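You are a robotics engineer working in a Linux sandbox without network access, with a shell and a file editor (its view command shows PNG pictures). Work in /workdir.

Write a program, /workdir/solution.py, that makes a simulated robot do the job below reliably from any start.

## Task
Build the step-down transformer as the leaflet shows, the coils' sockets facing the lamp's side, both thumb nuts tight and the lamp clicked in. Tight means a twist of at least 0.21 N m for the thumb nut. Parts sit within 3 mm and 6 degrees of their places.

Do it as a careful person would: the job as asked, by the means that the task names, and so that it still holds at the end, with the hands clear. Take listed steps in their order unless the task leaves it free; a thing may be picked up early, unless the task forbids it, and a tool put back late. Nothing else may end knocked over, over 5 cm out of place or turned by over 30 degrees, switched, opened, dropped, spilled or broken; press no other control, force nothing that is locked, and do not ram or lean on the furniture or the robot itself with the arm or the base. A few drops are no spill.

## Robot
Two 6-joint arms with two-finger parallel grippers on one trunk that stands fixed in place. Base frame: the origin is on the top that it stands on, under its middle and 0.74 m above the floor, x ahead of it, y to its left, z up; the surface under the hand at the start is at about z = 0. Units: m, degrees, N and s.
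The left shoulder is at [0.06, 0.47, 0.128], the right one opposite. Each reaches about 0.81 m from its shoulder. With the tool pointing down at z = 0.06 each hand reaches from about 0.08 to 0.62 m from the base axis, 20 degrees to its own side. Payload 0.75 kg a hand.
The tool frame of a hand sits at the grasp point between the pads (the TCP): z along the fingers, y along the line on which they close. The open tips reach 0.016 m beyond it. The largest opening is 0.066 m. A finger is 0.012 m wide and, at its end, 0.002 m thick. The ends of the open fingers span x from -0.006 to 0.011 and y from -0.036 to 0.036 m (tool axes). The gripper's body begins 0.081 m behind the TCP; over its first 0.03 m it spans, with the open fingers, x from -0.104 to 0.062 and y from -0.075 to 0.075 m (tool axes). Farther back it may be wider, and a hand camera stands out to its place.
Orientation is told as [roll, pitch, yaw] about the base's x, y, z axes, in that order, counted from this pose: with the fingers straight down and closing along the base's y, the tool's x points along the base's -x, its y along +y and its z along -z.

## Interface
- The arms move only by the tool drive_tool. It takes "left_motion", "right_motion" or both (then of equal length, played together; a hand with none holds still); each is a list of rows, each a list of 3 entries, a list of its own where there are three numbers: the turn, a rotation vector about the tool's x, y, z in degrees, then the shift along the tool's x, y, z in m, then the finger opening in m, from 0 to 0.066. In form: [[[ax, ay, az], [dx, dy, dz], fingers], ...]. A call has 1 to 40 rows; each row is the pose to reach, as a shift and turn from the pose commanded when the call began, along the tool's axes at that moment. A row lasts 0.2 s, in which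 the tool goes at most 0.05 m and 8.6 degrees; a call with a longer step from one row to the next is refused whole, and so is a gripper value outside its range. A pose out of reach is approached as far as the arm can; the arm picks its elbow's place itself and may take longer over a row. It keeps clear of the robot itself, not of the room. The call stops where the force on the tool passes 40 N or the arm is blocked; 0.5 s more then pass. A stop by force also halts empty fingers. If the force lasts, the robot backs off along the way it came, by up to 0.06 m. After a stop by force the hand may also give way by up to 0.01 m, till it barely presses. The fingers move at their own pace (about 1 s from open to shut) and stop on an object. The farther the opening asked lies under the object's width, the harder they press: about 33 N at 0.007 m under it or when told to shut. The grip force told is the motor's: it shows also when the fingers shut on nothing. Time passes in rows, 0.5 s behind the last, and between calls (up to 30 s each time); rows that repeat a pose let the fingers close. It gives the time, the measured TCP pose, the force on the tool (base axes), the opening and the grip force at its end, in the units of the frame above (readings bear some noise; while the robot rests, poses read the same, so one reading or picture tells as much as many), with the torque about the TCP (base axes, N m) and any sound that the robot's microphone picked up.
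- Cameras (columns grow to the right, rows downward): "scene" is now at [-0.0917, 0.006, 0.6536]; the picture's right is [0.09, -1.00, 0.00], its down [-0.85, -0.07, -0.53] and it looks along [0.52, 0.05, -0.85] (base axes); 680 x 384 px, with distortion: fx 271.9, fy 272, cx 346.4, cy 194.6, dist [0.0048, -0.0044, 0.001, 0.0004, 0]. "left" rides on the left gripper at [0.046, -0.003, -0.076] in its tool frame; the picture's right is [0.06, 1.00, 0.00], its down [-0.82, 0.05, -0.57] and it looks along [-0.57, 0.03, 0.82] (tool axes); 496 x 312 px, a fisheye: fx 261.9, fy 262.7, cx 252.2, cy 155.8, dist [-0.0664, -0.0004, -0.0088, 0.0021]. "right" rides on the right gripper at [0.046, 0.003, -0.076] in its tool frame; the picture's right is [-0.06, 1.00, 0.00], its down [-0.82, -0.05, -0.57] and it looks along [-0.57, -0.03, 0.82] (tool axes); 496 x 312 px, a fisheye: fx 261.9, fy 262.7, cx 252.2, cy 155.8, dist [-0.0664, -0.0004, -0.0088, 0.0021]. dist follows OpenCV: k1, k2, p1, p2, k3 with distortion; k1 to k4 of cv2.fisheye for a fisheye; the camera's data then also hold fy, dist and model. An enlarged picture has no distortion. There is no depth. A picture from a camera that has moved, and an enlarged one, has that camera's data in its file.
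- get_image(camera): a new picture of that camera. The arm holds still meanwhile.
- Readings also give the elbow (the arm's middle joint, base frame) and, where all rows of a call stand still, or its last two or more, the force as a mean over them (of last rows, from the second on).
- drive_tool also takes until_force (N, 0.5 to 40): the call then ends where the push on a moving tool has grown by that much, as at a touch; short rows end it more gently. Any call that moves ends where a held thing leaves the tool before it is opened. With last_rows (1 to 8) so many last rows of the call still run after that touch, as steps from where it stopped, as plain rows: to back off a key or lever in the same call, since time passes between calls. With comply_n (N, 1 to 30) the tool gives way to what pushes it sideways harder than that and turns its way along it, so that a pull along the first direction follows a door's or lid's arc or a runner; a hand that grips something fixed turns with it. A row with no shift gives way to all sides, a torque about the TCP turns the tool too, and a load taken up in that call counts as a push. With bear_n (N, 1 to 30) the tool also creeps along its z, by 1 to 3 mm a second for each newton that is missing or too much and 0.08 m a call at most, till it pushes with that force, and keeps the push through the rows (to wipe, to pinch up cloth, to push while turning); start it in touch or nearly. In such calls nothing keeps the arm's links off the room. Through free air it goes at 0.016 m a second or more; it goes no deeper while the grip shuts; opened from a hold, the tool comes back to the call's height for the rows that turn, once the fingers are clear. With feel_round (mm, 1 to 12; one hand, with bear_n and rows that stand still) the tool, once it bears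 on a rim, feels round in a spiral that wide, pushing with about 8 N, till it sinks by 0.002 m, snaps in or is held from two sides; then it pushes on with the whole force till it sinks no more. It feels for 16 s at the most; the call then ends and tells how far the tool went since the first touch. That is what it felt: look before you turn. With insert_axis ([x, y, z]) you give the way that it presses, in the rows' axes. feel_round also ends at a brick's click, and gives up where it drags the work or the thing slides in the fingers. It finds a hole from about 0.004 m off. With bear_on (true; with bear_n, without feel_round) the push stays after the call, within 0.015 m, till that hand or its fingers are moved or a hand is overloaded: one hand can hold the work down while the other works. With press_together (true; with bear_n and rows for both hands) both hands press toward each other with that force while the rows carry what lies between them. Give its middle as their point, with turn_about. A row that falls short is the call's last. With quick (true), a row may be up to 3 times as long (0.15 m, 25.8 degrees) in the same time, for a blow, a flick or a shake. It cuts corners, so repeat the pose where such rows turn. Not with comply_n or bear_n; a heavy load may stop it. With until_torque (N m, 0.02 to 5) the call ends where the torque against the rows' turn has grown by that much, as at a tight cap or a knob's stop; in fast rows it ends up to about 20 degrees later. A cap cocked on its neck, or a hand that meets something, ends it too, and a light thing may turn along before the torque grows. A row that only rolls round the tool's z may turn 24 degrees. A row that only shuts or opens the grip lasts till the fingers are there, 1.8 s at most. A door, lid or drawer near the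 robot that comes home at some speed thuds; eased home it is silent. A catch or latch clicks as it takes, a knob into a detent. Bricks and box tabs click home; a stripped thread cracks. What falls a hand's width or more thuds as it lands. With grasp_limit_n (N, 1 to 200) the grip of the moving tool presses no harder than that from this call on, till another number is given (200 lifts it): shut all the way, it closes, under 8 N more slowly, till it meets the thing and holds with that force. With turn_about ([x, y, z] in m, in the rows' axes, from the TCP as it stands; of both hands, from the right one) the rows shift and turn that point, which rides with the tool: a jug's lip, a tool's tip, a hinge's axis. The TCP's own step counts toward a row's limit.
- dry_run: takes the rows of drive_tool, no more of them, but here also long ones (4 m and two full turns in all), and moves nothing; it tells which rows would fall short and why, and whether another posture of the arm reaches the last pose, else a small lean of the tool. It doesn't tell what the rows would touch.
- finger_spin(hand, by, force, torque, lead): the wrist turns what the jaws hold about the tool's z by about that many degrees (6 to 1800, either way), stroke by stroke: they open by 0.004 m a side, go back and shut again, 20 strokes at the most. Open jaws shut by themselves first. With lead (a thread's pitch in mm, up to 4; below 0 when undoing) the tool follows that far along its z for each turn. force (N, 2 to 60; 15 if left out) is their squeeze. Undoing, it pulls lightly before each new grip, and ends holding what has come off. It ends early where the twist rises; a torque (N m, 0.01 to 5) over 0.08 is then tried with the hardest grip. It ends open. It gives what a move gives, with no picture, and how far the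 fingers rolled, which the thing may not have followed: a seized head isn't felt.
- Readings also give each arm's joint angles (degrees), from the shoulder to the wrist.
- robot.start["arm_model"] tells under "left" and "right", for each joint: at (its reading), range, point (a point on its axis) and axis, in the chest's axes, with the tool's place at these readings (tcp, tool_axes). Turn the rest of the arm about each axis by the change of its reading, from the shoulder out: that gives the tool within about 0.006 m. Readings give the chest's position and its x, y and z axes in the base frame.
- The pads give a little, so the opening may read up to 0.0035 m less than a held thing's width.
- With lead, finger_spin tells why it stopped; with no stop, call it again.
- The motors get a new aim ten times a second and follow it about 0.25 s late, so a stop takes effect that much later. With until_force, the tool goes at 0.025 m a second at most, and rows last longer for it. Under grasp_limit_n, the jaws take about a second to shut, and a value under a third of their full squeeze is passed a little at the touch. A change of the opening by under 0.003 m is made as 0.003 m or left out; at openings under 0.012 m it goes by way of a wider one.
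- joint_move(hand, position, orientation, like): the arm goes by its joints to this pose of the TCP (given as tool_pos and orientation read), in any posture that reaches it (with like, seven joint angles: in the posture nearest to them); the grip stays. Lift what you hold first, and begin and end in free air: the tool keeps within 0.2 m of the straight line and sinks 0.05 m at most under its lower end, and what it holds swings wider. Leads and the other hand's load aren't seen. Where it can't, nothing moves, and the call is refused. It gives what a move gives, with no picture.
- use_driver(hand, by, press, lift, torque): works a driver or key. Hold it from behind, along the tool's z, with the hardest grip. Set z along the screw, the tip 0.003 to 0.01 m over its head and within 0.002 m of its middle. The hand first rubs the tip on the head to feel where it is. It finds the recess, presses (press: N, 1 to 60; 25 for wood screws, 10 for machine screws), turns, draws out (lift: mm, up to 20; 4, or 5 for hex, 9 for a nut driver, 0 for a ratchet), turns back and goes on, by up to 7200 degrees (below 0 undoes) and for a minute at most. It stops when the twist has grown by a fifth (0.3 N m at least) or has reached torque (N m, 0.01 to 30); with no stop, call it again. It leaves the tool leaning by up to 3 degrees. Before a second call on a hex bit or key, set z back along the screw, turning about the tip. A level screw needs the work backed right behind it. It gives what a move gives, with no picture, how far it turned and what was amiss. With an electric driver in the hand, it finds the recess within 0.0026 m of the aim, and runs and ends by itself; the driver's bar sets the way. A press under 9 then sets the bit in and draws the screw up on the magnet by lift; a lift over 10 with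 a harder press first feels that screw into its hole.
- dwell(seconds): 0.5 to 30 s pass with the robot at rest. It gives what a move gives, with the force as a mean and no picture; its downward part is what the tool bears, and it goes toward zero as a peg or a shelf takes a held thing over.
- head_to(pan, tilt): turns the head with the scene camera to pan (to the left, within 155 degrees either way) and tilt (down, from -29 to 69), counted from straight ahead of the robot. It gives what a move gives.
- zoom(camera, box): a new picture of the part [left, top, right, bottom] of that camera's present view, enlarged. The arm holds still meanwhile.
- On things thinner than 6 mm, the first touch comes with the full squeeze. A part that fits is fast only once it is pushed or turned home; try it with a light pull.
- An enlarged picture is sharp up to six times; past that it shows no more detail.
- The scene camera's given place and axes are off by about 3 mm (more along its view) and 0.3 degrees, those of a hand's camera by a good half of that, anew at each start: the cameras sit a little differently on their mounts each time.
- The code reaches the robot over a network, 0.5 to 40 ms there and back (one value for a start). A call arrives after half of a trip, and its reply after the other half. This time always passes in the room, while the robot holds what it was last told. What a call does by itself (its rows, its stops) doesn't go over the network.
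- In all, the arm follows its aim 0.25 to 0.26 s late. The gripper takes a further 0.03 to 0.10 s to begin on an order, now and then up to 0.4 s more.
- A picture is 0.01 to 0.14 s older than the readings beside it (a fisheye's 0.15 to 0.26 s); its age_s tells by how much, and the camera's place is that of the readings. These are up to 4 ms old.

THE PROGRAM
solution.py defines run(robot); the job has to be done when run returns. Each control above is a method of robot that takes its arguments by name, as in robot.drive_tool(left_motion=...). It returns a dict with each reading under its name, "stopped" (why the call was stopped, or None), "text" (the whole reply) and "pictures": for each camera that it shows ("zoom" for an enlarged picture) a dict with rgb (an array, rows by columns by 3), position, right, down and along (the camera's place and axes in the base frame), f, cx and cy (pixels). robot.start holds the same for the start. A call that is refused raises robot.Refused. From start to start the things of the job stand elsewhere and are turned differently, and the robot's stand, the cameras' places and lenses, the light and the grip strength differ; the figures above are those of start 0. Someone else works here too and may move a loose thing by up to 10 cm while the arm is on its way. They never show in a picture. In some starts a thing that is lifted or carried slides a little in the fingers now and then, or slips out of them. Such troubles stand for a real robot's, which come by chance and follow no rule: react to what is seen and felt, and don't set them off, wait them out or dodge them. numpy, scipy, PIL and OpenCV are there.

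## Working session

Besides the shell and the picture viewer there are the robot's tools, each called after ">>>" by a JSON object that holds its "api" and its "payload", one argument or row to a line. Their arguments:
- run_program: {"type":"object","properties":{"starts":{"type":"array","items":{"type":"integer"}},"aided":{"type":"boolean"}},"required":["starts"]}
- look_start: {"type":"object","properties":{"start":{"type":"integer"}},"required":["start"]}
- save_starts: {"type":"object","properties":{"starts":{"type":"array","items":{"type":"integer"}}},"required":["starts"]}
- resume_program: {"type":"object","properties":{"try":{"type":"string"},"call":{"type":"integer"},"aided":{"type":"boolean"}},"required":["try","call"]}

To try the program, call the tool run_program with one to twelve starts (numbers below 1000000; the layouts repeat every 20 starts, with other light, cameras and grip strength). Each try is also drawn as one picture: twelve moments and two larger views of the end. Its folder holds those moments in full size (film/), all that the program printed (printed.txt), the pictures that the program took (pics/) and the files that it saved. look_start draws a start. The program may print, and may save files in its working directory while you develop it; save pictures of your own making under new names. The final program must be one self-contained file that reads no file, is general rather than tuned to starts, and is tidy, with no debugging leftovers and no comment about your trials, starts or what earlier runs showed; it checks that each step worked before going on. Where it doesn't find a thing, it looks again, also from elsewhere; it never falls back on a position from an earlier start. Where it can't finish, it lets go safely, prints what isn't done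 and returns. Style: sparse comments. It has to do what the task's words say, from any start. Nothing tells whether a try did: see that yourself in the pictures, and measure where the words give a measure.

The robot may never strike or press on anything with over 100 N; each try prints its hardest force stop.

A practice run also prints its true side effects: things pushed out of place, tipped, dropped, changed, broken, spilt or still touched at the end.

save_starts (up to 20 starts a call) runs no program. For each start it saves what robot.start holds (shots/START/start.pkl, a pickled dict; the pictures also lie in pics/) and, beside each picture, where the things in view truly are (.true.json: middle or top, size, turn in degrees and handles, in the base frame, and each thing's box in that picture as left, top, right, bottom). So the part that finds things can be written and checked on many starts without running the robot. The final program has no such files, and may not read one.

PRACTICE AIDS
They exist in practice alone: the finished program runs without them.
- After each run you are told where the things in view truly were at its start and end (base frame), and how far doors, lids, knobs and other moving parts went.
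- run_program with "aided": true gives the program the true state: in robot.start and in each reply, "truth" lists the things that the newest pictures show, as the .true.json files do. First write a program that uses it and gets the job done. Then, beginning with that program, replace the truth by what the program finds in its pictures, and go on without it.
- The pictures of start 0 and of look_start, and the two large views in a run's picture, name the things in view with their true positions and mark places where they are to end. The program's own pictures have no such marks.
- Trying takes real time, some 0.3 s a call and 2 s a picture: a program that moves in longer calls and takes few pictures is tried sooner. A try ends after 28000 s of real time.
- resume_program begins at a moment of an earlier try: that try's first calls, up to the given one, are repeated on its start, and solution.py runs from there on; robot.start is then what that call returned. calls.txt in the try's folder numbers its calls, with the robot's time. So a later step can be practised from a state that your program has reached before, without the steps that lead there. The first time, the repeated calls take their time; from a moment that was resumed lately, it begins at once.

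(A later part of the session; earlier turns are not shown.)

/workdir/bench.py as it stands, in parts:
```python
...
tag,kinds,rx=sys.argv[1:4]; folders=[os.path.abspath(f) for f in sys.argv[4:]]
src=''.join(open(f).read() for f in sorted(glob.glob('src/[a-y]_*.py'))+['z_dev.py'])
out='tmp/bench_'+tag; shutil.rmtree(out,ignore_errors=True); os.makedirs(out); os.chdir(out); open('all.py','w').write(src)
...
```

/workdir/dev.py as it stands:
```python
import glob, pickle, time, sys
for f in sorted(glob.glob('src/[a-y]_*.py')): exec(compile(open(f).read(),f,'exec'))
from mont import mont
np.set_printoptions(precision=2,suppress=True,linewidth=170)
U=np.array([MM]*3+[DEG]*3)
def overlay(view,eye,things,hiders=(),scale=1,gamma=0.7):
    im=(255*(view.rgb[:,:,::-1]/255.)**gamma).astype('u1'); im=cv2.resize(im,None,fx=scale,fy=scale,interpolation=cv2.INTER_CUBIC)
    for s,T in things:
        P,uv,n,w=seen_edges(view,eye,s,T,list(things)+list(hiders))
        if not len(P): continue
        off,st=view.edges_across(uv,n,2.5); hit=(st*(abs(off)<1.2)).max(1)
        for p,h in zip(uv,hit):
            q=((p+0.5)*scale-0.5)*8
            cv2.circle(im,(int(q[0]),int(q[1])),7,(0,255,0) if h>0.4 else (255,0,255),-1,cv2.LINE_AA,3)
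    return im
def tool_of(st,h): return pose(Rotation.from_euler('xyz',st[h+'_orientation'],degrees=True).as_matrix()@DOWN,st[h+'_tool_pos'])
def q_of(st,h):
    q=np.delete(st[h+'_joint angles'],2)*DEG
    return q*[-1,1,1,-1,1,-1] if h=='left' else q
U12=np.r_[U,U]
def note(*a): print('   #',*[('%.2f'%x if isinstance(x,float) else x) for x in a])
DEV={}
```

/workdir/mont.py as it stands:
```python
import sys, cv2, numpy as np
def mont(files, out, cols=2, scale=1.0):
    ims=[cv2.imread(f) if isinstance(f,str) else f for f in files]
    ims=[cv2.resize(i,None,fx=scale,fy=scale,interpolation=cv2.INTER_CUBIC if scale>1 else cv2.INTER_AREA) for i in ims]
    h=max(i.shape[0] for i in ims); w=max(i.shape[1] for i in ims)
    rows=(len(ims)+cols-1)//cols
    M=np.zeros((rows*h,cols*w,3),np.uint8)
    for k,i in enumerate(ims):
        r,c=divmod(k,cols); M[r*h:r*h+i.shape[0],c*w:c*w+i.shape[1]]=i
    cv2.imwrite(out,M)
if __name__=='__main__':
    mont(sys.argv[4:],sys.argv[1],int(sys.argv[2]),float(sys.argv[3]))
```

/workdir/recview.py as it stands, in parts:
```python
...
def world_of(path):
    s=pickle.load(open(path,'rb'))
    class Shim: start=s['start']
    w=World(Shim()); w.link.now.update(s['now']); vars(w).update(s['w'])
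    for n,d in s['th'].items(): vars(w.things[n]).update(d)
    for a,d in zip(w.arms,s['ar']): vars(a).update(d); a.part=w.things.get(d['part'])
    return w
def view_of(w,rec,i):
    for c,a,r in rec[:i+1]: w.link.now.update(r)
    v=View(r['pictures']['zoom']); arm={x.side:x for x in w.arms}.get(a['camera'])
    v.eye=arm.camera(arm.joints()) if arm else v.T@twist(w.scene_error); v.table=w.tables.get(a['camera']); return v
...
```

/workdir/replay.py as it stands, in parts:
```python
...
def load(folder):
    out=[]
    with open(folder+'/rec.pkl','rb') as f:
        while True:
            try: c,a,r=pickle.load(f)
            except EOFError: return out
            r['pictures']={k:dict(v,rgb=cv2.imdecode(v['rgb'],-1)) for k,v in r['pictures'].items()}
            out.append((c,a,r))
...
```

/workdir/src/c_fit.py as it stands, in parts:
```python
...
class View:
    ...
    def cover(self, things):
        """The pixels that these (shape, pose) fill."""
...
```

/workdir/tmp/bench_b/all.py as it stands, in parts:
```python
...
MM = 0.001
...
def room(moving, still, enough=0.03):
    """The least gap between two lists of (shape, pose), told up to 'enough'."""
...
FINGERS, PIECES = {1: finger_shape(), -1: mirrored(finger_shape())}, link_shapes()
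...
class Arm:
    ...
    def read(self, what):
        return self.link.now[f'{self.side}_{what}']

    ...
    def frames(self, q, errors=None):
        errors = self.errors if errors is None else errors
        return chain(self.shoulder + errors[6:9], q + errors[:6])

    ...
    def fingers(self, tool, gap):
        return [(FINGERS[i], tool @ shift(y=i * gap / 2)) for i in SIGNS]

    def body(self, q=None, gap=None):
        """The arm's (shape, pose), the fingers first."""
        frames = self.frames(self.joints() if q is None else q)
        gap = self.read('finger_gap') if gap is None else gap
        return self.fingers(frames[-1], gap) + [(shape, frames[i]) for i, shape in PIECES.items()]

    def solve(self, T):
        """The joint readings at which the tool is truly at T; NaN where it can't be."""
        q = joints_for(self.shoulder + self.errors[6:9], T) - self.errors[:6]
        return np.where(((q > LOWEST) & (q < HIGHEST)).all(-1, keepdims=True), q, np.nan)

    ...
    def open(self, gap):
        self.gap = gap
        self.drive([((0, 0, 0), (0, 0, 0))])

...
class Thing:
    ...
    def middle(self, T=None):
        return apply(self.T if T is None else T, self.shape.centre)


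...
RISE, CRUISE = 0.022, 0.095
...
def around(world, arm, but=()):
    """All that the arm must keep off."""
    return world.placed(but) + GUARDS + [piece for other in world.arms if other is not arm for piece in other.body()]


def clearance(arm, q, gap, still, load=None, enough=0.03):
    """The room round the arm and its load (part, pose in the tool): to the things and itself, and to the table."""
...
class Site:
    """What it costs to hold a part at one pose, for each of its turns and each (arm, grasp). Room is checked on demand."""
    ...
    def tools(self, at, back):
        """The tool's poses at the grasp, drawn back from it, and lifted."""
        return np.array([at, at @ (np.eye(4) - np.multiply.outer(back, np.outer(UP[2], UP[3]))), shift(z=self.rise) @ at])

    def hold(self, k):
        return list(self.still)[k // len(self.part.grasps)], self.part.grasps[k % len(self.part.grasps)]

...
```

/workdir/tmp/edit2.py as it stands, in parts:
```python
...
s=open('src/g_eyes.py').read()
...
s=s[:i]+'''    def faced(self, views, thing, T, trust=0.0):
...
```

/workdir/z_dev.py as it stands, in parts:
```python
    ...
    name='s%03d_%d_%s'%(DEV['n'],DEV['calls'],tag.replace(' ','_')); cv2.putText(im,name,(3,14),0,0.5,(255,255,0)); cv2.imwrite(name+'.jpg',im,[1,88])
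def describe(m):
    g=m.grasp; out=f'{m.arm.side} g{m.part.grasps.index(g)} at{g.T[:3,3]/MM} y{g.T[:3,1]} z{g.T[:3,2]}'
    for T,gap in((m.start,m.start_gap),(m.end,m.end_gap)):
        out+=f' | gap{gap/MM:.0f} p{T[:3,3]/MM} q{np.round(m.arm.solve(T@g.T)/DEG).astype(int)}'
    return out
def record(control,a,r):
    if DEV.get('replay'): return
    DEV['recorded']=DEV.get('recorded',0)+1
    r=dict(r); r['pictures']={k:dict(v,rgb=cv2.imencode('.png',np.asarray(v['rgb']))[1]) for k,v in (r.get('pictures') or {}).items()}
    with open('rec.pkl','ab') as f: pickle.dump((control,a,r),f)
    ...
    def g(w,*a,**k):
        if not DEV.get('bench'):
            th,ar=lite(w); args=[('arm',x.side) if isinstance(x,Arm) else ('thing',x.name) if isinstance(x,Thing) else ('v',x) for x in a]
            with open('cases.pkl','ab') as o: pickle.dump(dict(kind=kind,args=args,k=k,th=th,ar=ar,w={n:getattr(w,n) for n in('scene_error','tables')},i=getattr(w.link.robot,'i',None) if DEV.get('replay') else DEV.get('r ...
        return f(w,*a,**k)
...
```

View /workdir/tmp/a.png

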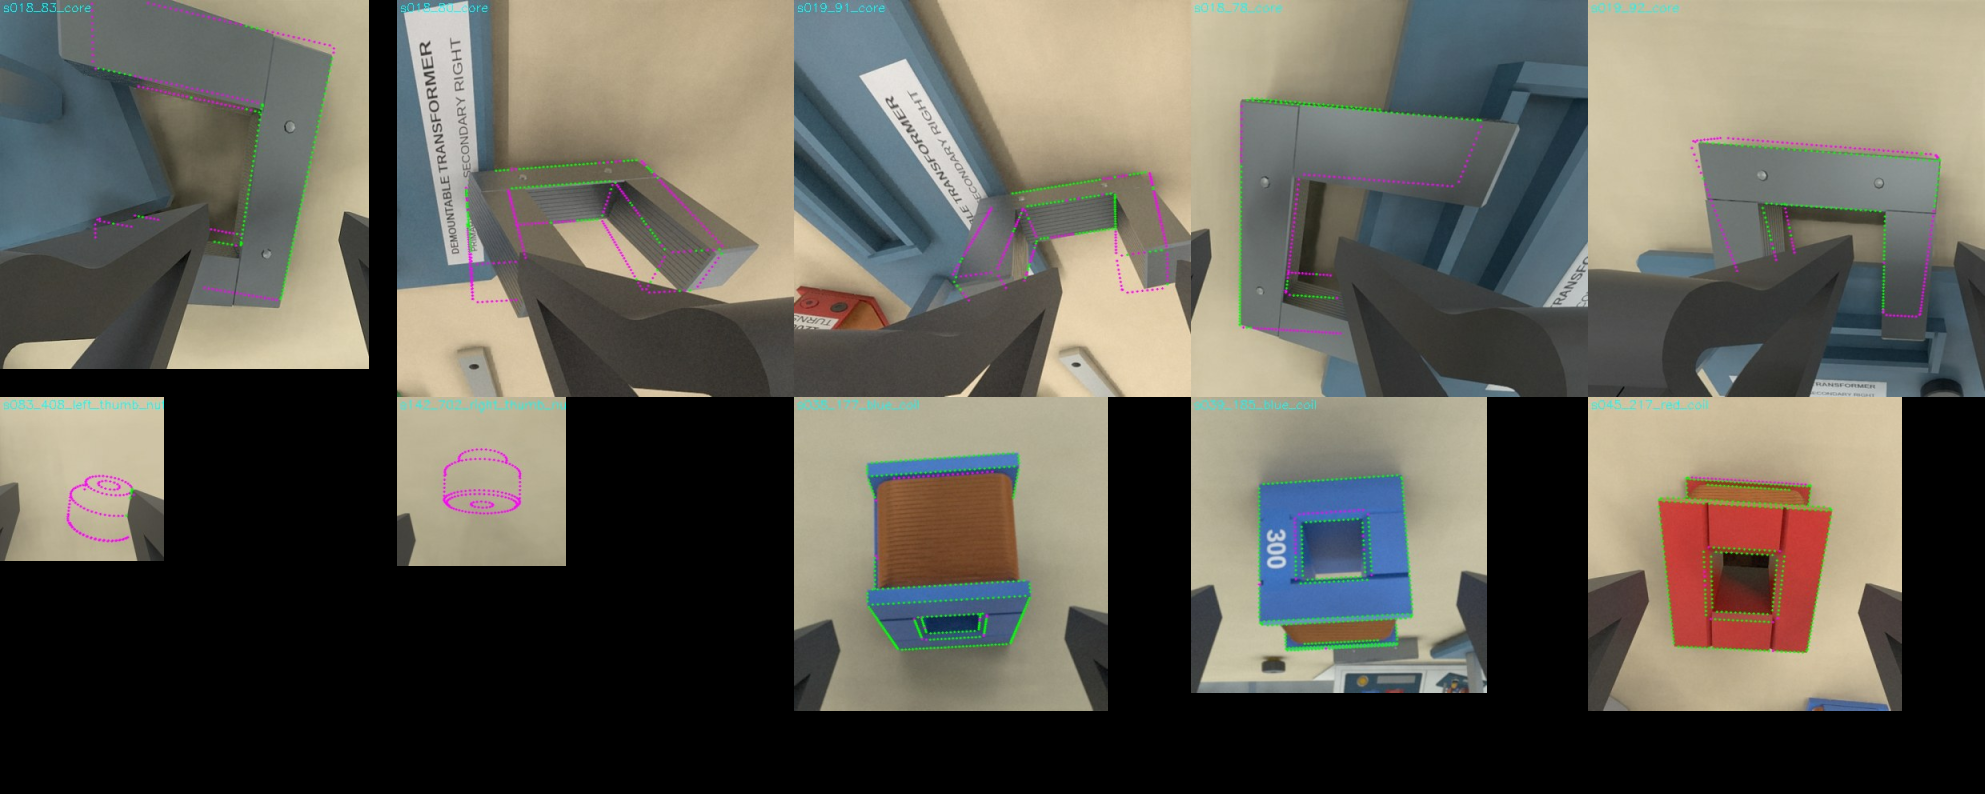

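```bash
cd /workdir && awk '$1>=676 && $1<=736' runs/027_start11/log.txt | grep -E 'seed|search|PLAN' | cut -c1-150; echo; awk '$1>=380 && $1<=445' runs/027_start19/log.txt | grep -E 'seed|search|PLAN' | cut -c1-150;  awk '$1>=465 && $1<=474' runs/027_start18/log.txt | grep -E 'seed|search|PLAN' | cut -c1-150; cat showrec.py
```

```text
684 searched right thumb nut 0.78 False (([360 132 131] 11.00 0) ([107 -148 9] 102.00 180))
688 seed right thumb nut [211.9 -318.5 9] 0.29
689 seed right thumb nut [81.3 40.8 9] 0.32
695 seed right thumb nut [100.4 -144.8 9] 0.48
696 seed right thumb nut [494.1 -476.9 9] 0.51
697 seed right thumb nut [350.9 223.3 9] 0.51
699 PLAN right thumb nut False 5.32 right g5 at[ 7.5  0.  17.3] y[ 0. -1.  0.] z[-0.8  0.  -0.6] | gap51 p[ 475.2 -478.8   14.9] q[ 11  43  72 -23  97
708 searched right thumb nut 0.51 False (([360 132 131] 11.00 0) ([107 -148 9] 102.00 180))
711 seed right thumb nut [283.1 -232.2 9] 0.00
715 seed right thumb nut [131.6 289.9 9] 0.00
716 seed right thumb nut [548.1 -209.5 9] 0.27
717 seed right thumb nut [662.8 474.7 9] 0.27
722 seed right thumb nut [222.4 -180.9 9] 0.21
723 seed right thumb nut [608.2 520.8 9] 0.21
728 seed right thumb nut [439.5 590.9 9] 0.00
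729 seed right thumb nut [229.5 -0.4 9] 0.25
733 seed right thumb nut [120.3 -146.3 9] 0.48
734 seed right thumb nut [-8.8 -270.1 9] 0.48
735 PLAN right thumb nut False 13.51 left g20 at[-11.3   0.    0.2] y[ 0. -1.  0.] z[0.7 0.  0.7] | gap51 p[ 110.2 -146.6   18. ] q[-71  56  51 -49  7

386 searched left thumb nut 0.83 False (([396 -332 15] 172.00 90) ([251 -610 11] -89.00 91))
389 seed left thumb nut [390.3 -352.8 9] 0.32
390 seed left thumb nut [257.5 12.6 9] 0.32
400 seed left thumb nut [455.7 365.9 9] 0.41
401 seed left thumb nut [221.2 -260.1 9] 0.41
402 seed left thumb nut [434.8 307.1 9] 0.46
404 PLAN left thumb nut False 12.15 left g8 at[ 9.5  0.  11.5] y[ 0. -1.  0.] z[-1.  0. -0.] | gap37 p[434.8 281.6  14.9] q[-29  21 102   3  57 155] |
413 searched left thumb nut 0.46 False (([396 -332 15] 172.00 90) ([251 -610 11] -89.00 91))
416 seed left thumb nut [425.5 578.9 9] 0.00
417 seed left thumb nut [434.4 -33 9] 0.46
418 PLAN left thumb nut False 13.15 right g8 at[ 9.5  0.  11.5] y[ 0. -1.  0.] z[-1.  0. -0.] | gap51 p[430.6 -48.9  14.9] q[  43   40   70   16   63 
427 searched left thumb nut 0.46 False (([396 -332 15] 172.00 90) ([251 -610 11] -89.00 91))
430 seed left thumb nut [389.3 -308 9] 0.17
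431 seed left thumb nut [518.5 485.9 9] 0.17
436 seed left thumb nut [309.9 180.6 9] 0.00
437 seed left thumb nut [643.5 -442.4 9] 0.30
442 seed left thumb nut [237.5 354 9] 0.00
443 seed left thumb nut [456.3 -239.3 9] 0.48
444 PLAN left thumb nut False 10.92 right g24 at[-9.5  0.  11.5] y[ 0. -1.  0.] z[1. 0. 0.] | gap51 p[ 457.1 -253.3   14.9] q[27 25 94  2 61  0] | gap
473 seed right thumb nut [62.5 -42.7 9] 0.54
473 searched right thumb nut 0.54 [66.1 -39.8 14.9 -1 0 0] (([65 -47 15] 135.00 90) ([360 132 131] 103.00 0))
import sys,numpy as np
from replay import load
np.set_printoptions(precision=2,suppress=True,linewidth=200)
rec=load(sys.argv[1]); a,b=int(sys.argv[2]),int(sys.argv[3]); off=int(sys.argv[4]) if len(sys.argv)>4 else 0
for i in range(a-off,min(b+1-off,len(rec))):
    c,args,r=rec[i]; s=f'{i+off} {c} '
    for k,v in args.items():
        if k.endswith('motion'): side=k[:-7]; s+=f'{side} n={len(v)} last={np.array(v[-1][0])} {np.array(v[-1][1])*1000} {v[-1][2]} '
        else: s+=f'{k}={v} ' if c!='zoom' else ''
        if k=='hand': side=v
    if c in('drive_tool','finger_spin','joint_move'): s+=f"\n     t={r['t']} p={np.array(r[side+'_tool_pos'])*1000} o={r[side+'_orientation']} q={np.delete(r[side+'_joint angles'],2)} F={r[side+'_wrist_force']} M={r[side+'_wrist_torque']} gap={r[side+'_finger_gap']} {r['stopped']}"
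    print(s)
```

```bash
cd /workdir && cat > recpic.py <<'EOF'
"""./py recpic.py out folder:call ... : montage of recorded zooms"""
import sys,cv2
from replay import load
from mont import mont
recs={}; files=[]
for a in sys.argv[3:]:
    f,i=a.split(':'); f='runs/'+f; rec=recs.get(f) or recs.setdefault(f,load(f))
    im=rec[int(i)][2]['pictures']['zoom']['rgb'][:,:,::-1].copy(); cv2.putText(im,a,(3,14),0,0.5,(255,255,0)); n='tmp/rp_%d.png'%len(files); cv2.imwrite(n,im); files.append(n)
import os; os.system('python3 mont.py tmp/a.png %s %s %s'%(sys.argv[1],sys.argv[2],' '.join(files)))
EOF
./py recpic.py 3 1 027_start11:678 027_start11:695 027_start11:696 027_start11:733 027_start18:473 027_start19:402
```

```text
Traceback (most recent call last):
  File "/workdir/recpic.py", line 8, in <module>
    im=rec[int(i)][2]['pictures']['zoom']['rgb'][:,:,::-1].copy(); cv2.putText(im,a,(3,14),0,0.5,(255,255,0)); n='tmp/rp_%d.png'%len(files); cv2.imwrite(n,im); files.append(n)
       ~~~~~~~~~~~~~~~~~~~~~~~~~~^^^^^^^^
KeyError: 'zoom'
```

View /workdir/tmp/a.png

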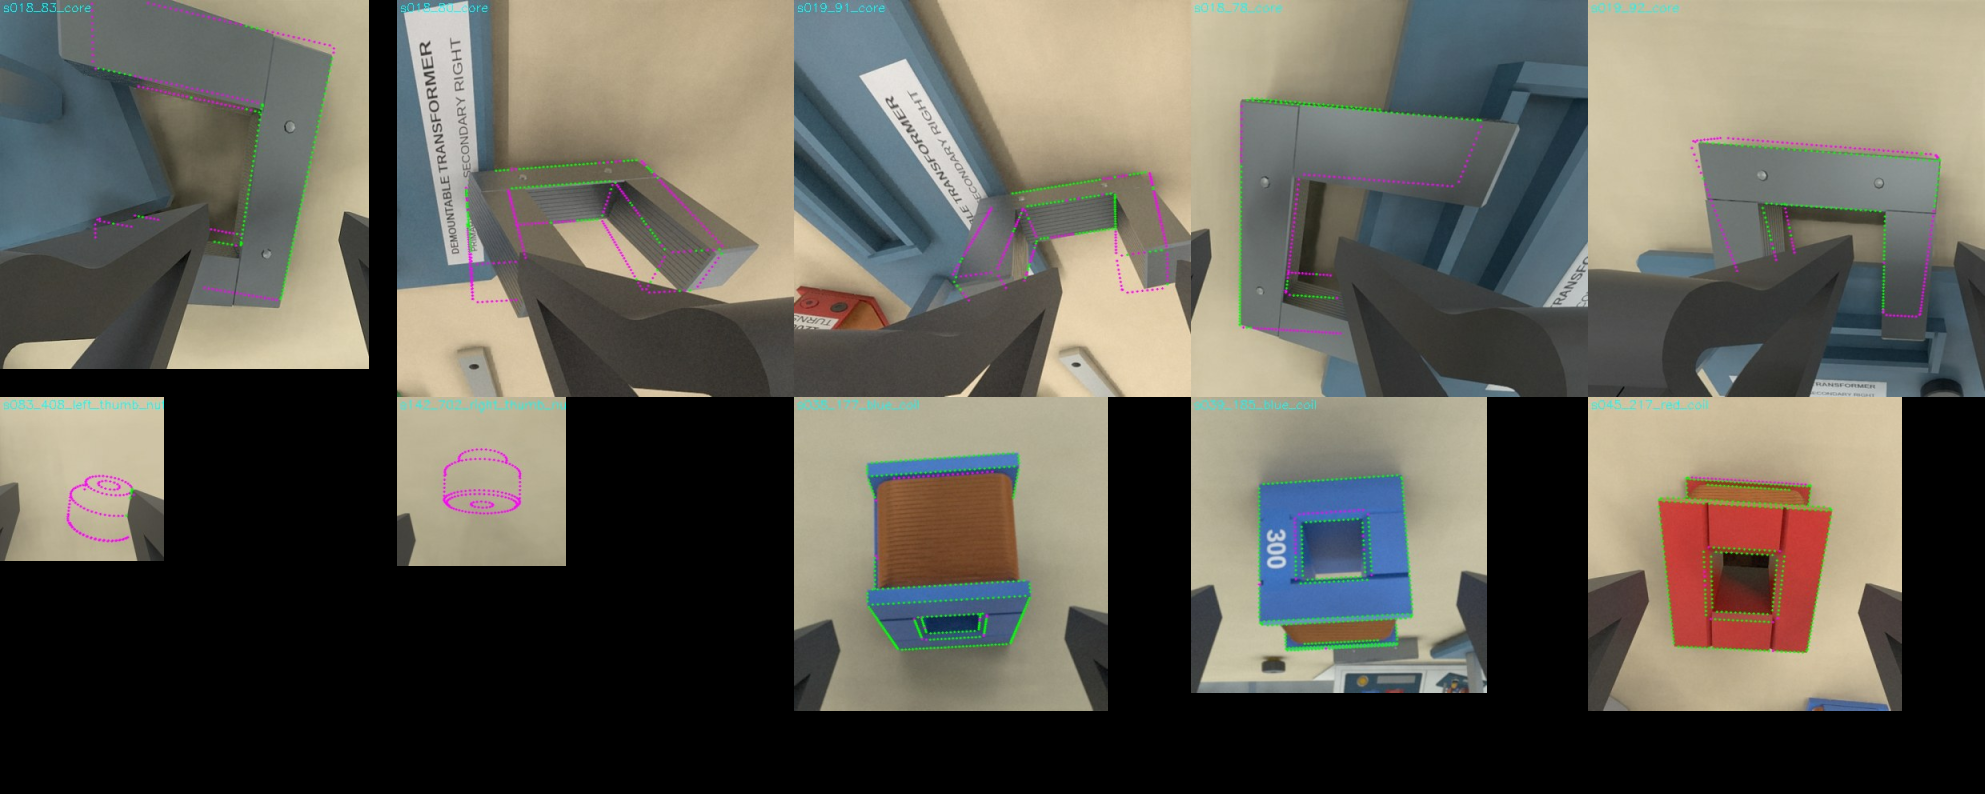

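```bash
cd /workdir && ./py recpic.py 3 1 027_start11:683 027_start11:695 027_start11:696 027_start11:733 027_start18:473 027_start19:402 2>&1 | tail -1; ./py showrec.py runs/027_start11 678 688 | grep -v '^ ' | cut -c1-60
```

```text
678 drive_tool right n=1 last=[0. 0. 0.] [0. 0. 0.] 0.0 
679 drive_tool right n=20 last=[-10.28 -23.66 116.48] [ 38.9
680 drive_tool right n=17 last=[-10.1   -8.53  88.4 ] [146.1
681 zoom 
682 zoom 
683 zoom 
684 zoom 
685 drive_tool right n=20 last=[  13.85   -4.41 -119.36] [-4
686 drive_tool right n=15 last=[ 11.83   3.28 -76.44] [-169.
687 zoom 
688 zoom 
```

View /workdir/tmp/a.png

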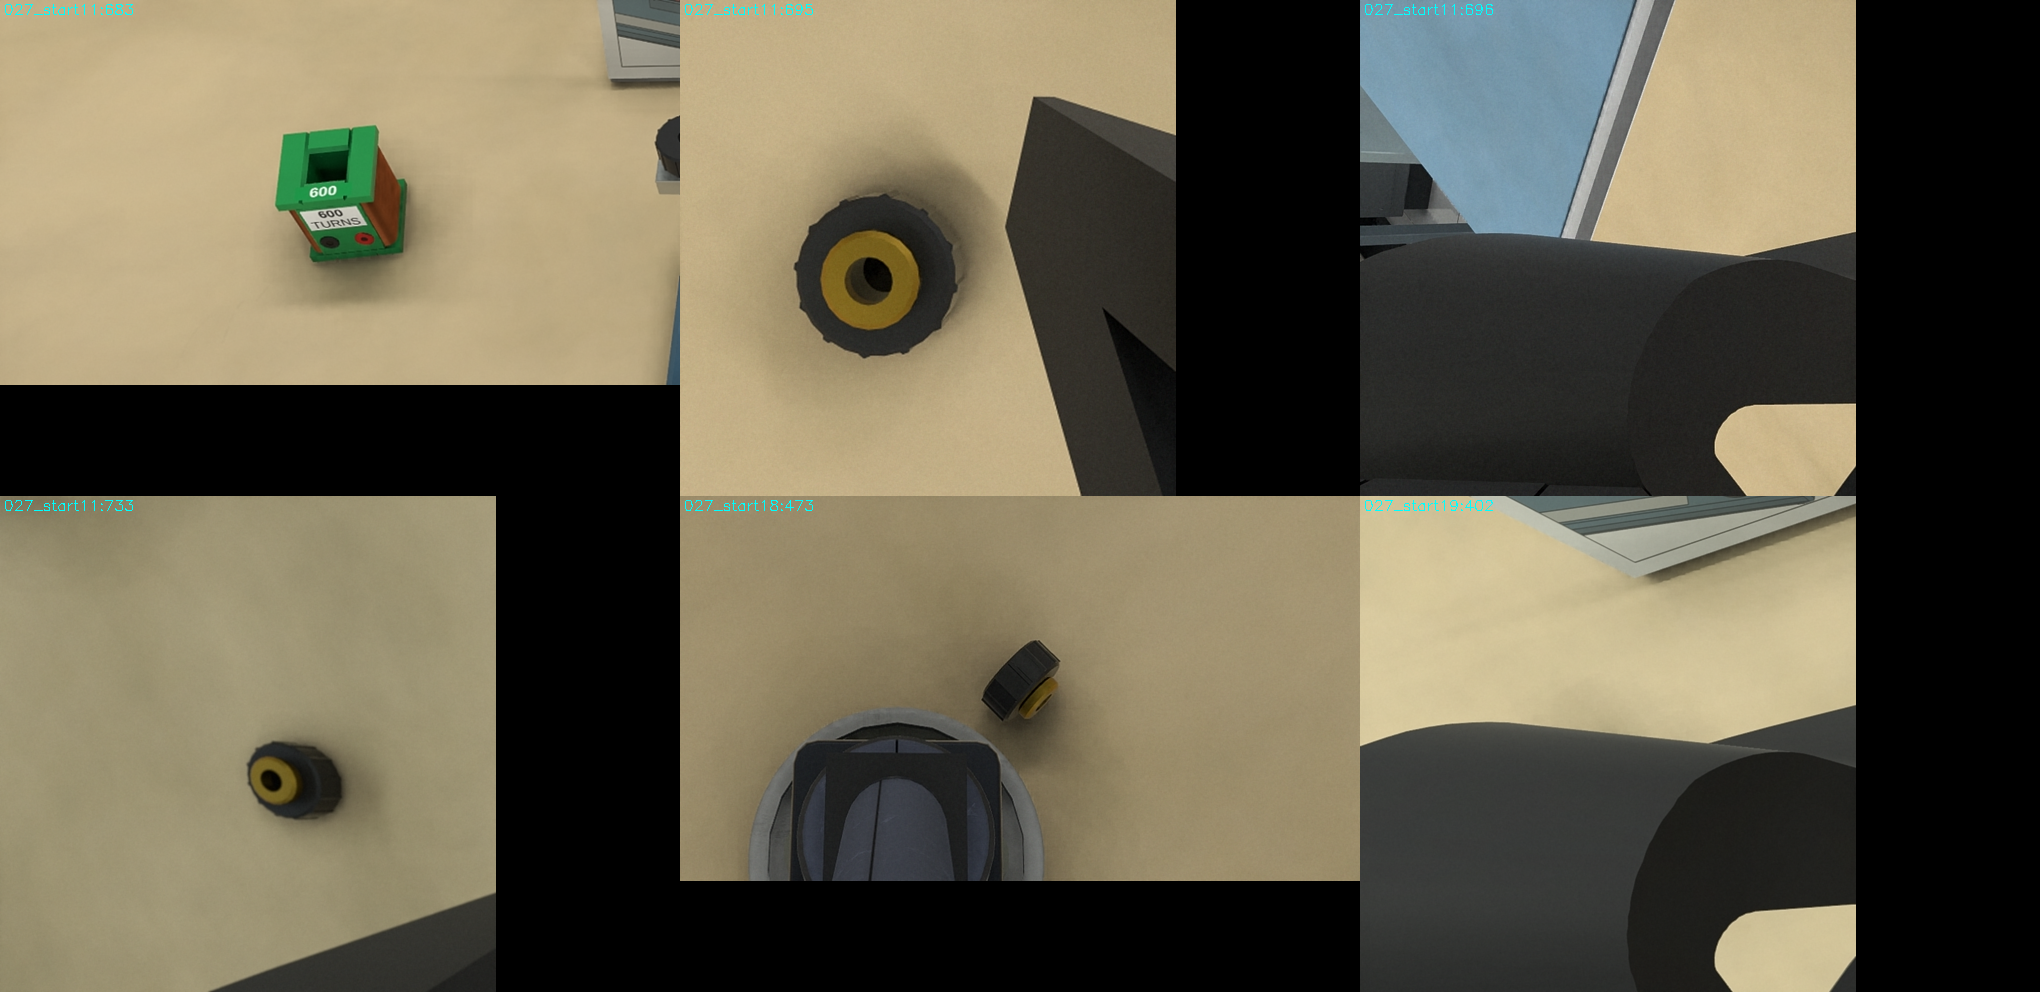

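```bash
cd /workdir && cat > tmp/v1.py <<'EOF'
from recview import *
ims=[]
for run,st,call in(('027_start11',680,694),('027_start11',680,732),('027_start19',383,399)):
    import re
    sts=sorted(int(re.findall(r'state_(\d+)',f)[0]) for f in glob.glob(f'runs/{run}/state_*')); st=max(s for s in sts if s<=call)
    w=world_of(f'runs/{run}/state_{st}.pkl'); rec=load('runs/'+run)
    for a in w.arms: a.part=None
    v=view_of(w,rec,call); im=v.rgb[:,:,::-1].copy(); print(rec[call][1],v.f,v.c,[a.read('finger_gap') for a in w.arms])
    for h in w.arms[0].body()+w.arms[1].body():
        cv2.drawContours(im,cv2.findContours(v.cover([h]),cv2.RETR_LIST,cv2.CHAIN_APPROX_NONE)[0],-1,(0,200,255),1)
    ims.append(im)
cv2.imwrite('tmp/a.png',np.hstack(ims))
EOF
./py tmp/v1.py
```

```text
{'camera': 'left', 'box': [60.0, 0.0, 436.0, 312.0]} 203.1 [259.1 247.3] [0.0502, 0.0]
{'camera': 'right', 'box': [60.0, 0.0, 436.0, 312.0]} 203.1 [259.1 247.3] [0.0502, 0.0509]
{'camera': 'left', 'box': [60.0, 0.0, 436.0, 312.0]} 203.1 [259.1 247.3] [0.0462, 0.0]
```

View /workdir/tmp/a.png

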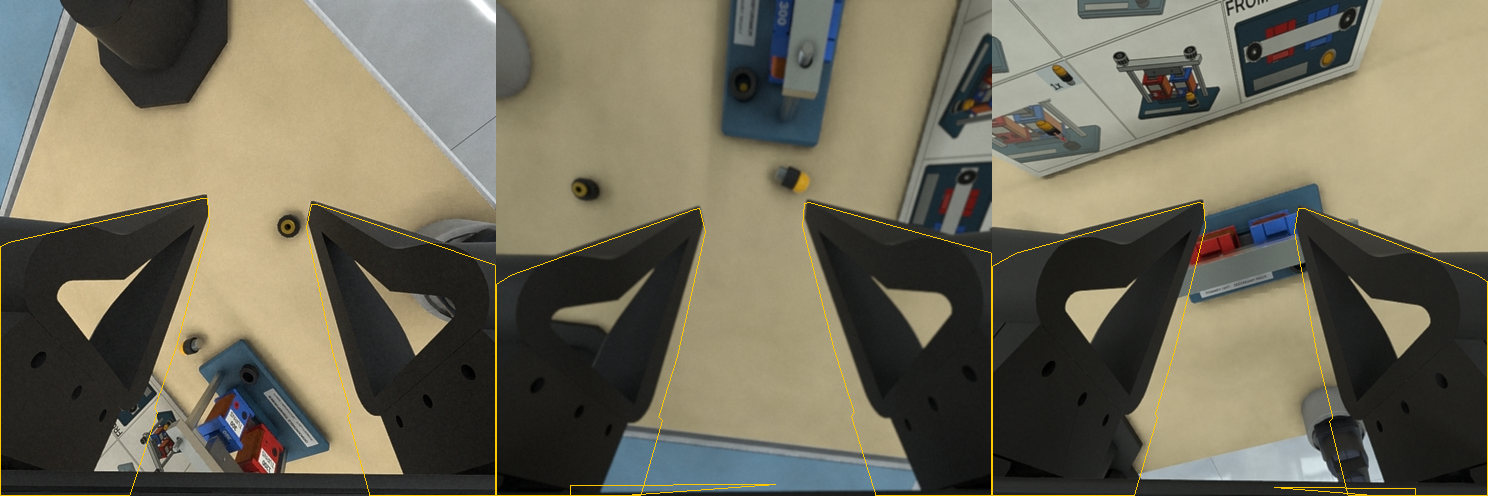

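```bash
cd /workdir && cat > tmp/v2.py <<'EOF'
from recview import *
import dev
src=open('z_dev.py').read(); exec(src[src.index('def describe'):src.index('def record')],dev.__dict__)
for run,st,name in(('027_start17',423,'left thumb nut'),('027_start18',473,'right thumb nut')):
    w=world_of(f'runs/{run}/state_{st}.pkl'); p=w.things[name]; print(p.T, w.things['leaflet'].T[:3,3], [(n,t.middle()/MM) for n,t in w.things.items() if t.T is not None and 'coil' not in n])
    still={a:around(w,a,[p]) for a in w.arms}; s=Site(p,p.T,RISE,still)
    for k in np.argsort(s.cost.min(0))[:14]:
        t=s.cost[:,k].argmin(); arm,g=s.hold(k); q=arm.solve(s.tools(s.poses[t]@g.T,g.back))
        fr=arm.frames(q[0]); worst=min((room([m],[h],0.03),m[0].name,h[0].name) for m in arm.fingers(fr[-1],.038)+[(PIECES[i],fr[i]) for i in(6,4,3,2)] for h in still[arm])
        print(arm.side,'%.1f'%s.cost[t,k],(s.poses[t]@g.T)[:3,2],[np.array(clearance(arm,x,.038,still[arm]))/MM for x in q],worst)
EOF
./py tmp/v2.py
```

```text
[[ 0.   -0.2  -0.98  0.55]
 [-0.   -0.98  0.2  -0.27]
 [-1.   -0.   -0.    0.01]
 [ 0.    0.    0.    1.  ]] [ 0.52 -0.02  0.  ] [('foot', array([343.16, -48.18,  66.  ])), ('leaflet', array([620.98, -21.03, 130.5 ])), ('lamp', array([ 312.81, -329.84,   13.35])), ('clamp bar', array([358.16, -48.17, 117.  ])), ('core', array([358.16, -48.17,  53.75])), ('yoke', array([358.16, -48.17, 101.9 ])), ('left thumb nut', array([ 543.7 , -265.86,   14.9 ])), ('right thumb nut', array([ 369.35, -292.02,    9.  ]))]
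right 0.0 [ 0. -0. -1.] [array([-12.65,   8.4 ]), array([-2. , 41.8]), array([-4.83, 30.4 ])] (np.float64(-0.012651318176546383), 'arm', 'leaflet')
right 0.0 [ 0. -0. -1.] [array([-16.13,   8.4 ]), array([-4.79, 41.8 ]), array([-10.67,  30.4 ])] (np.float64(-0.01612582089791214), 'finger', 'leaflet')
right 0.0 [ 0. -0. -1.] [array([-12.65,   8.4 ]), array([-2. , 41.8]), array([-4.83, 30.4 ])] (np.float64(-0.01265131817654639), 'arm', 'leaflet')
right 0.0 [ 0. -0. -1.] [array([-16.13,   8.4 ]), array([-4.79, 41.8 ]), array([-10.67,  30.4 ])] (np.float64(-0.01612582089791214), 'finger', 'leaflet')
right 0.2 [ 0.25 -0.05 -0.97] [array([-6.63,  7.07]), array([ 1.92, 40.22]), array([-2.74, 29.07])] (np.float64(-0.006634781460597617), 'finger', 'leaflet')
right 0.2 [ 0.25 -0.05 -0.97] [array([-6.09,  6.81]), array([ 2.16, 39.96]), array([-1.74, 28.81])] (np.float64(-0.006093833504785479), 'finger', 'leaflet')
right 0.2 [ 0.25 -0.05 -0.97] [array([-6.63,  7.07]), array([ 1.92, 40.22]), array([-2.74, 29.07])] (np.float64(-0.006634781460597589), 'finger', 'leaflet')
right 0.2 [ 0.25 -0.05 -0.97] [array([-6.09,  6.81]), array([ 2.16, 39.96]), array([-1.74, 28.81])] (np.float64(-0.006093833504785507), 'finger', 'leaflet')
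right 0.4 [-0.25  0.05 -0.97] [array([-36.36,   7.07]), array([-26.81,  40.24]), array([-25.03,  29.07])] (np.float64(-0.03636422302996356), 'arm', 'leaflet')
right 0.4 [-0.25  0.05 -0.97] [array([-36.36,   7.07]), array([-26.81,  40.24]), array([-25.03,  29.07])] (np.float64(-0.036364223029963574), 'arm', 'leaflet')
right 0.4 [-0.25  0.05 -0.97] [array([-36.36,   6.81]), array([-26.81,  39.98]), array([-25.03,  28.81])] (np.float64(-0.03636422302996363), 'arm', 'leaflet')
right 0.4 [-0.25  0.05 -0.97] [array([-36.36,   6.81]), array([-26.81,  39.98]), array([-25.03,  28.81])] (np.float64(-0.036364223029963616), 'arm', 'leaflet')
right 0.6 [ 0.49 -0.1  -0.87] [array([-4.35,  6.27]), array([ 4.55, 35.85]), array([-0.82, 28.27])] (np.float64(-0.00435388930894825), 'finger', 'leaflet')
right 0.6 [ 0.49 -0.1  -0.87] [array([-3.9 ,  5.77]), array([ 4.03, 35.35]), array([-0.17, 27.77])] (np.float64(-0.0038985194976492946), 'finger', 'leaflet')
[[ 0.    0.73 -0.68  0.07]
 [ 0.   -0.68 -0.73 -0.03]
 [-1.   -0.   -0.    0.01]
 [ 0.    0.    0.    1.  ]] [ 0.52  0.06 -0.  ] [('foot', array([343.24,  51.68,  66.  ])), ('leaflet', array([614.81,  62.77, 130.5 ])), ('lamp', array([178.15,  94.91,  13.35])), ('clamp bar', array([358.23,  51.6 , 117.  ])), ('core', array([358.23,  51.6 ,  53.75])), ('yoke', array([358.23,  51.6 , 101.9 ])), ('left thumb nut', array([358.63, 133.6 , 131.  ])), ('right thumb nut', array([ 66.09, -39.82,  14.9 ]))]
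left 0.0 [ 0.  0. -1.] [array([-13.54,   8.4 ]), array([-4.19, 41.8 ]), array([-7.22, 30.4 ])] (np.float64(-0.013539874157633115), 'finger', 'mast')
left 0.0 [ 0.  0. -1.] [array([-13.86,   8.4 ]), array([-4.19, 41.8 ]), array([-7.22, 30.4 ])] (np.float64(-0.01386165958107978), 'finger', 'mast')
left 0.0 [ 0.  0. -1.] [array([-13.54,   8.4 ]), array([-4.19, 41.8 ]), array([-7.22, 30.4 ])] (np.float64(-0.013539874157633108), 'finger', 'mast')
left 0.0 [ 0.  0. -1.] [array([-13.86,   8.4 ]), array([-4.19, 41.8 ]), array([-7.22, 30.4 ])] (np.float64(-0.013861659581079787), 'finger', 'mast')
right 0.0 [ 0.  0. -1.] [array([-13.86,   8.4 ]), array([-4.19, 41.8 ]), array([-7.22, 30.4 ])] (np.float64(-0.013861659581079752), 'finger', 'mast')
right 0.0 [ 0.  0. -1.] [array([-13.54,   8.4 ]), array([-4.19, 41.8 ]), array([-7.22, 30.4 ])] (np.float64(-0.01353987415763308), 'finger', 'mast')
right 0.0 [ 0.  0. -1.] [array([-13.86,   8.4 ]), array([-4.19, 41.8 ]), array([-7.22, 30.4 ])] (np.float64(-0.013861659581079745), 'finger', 'mast')
right 0.0 [ 0.  0. -1.] [array([-13.54,   8.4 ]), array([-4.19, 41.8 ]), array([-7.22, 30.4 ])] (np.float64(-0.013539874157633094), 'finger', 'mast')
right 0.2 [-0.18 -0.19 -0.97] [array([-11.82,   6.81]), array([-0.94, 39.98]), array([-5.42, 28.81])] (np.float64(-0.011821719799686027), 'finger', 'mast')
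right 0.2 [-0.18 -0.19 -0.97] [array([-11.84,   7.07]), array([-1.17, 40.24]), array([-5.51, 29.07])] (np.float64(-0.011836268142997527), 'finger', 'mast')
right 0.2 [-0.18 -0.19 -0.97] [array([-11.82,   6.81]), array([-0.94, 39.98]), array([-5.42, 28.81])] (np.float64(-0.011821719799686131), 'finger', 'mast')
right 0.2 [-0.18 -0.19 -0.97] [array([-11.84,   7.07]), array([-1.17, 40.24]), array([-5.51, 29.07])] (np.float64(-0.01183626814299743), 'finger', 'mast')
left 0.2 [-0.18 -0.19 -0.97] [array([-11.84,   7.07]), array([-1.17, 40.24]), array([-5.51, 29.07])] (np.float64(-0.01183626814299743), 'finger', 'mast')
left 0.2 [-0.18 -0.19 -0.97] [array([-11.82,   6.81]), array([-0.94, 39.98]), array([-5.42, 28.81])] (np.float64(-0.011821719799686145), 'finger', 'mast')
```

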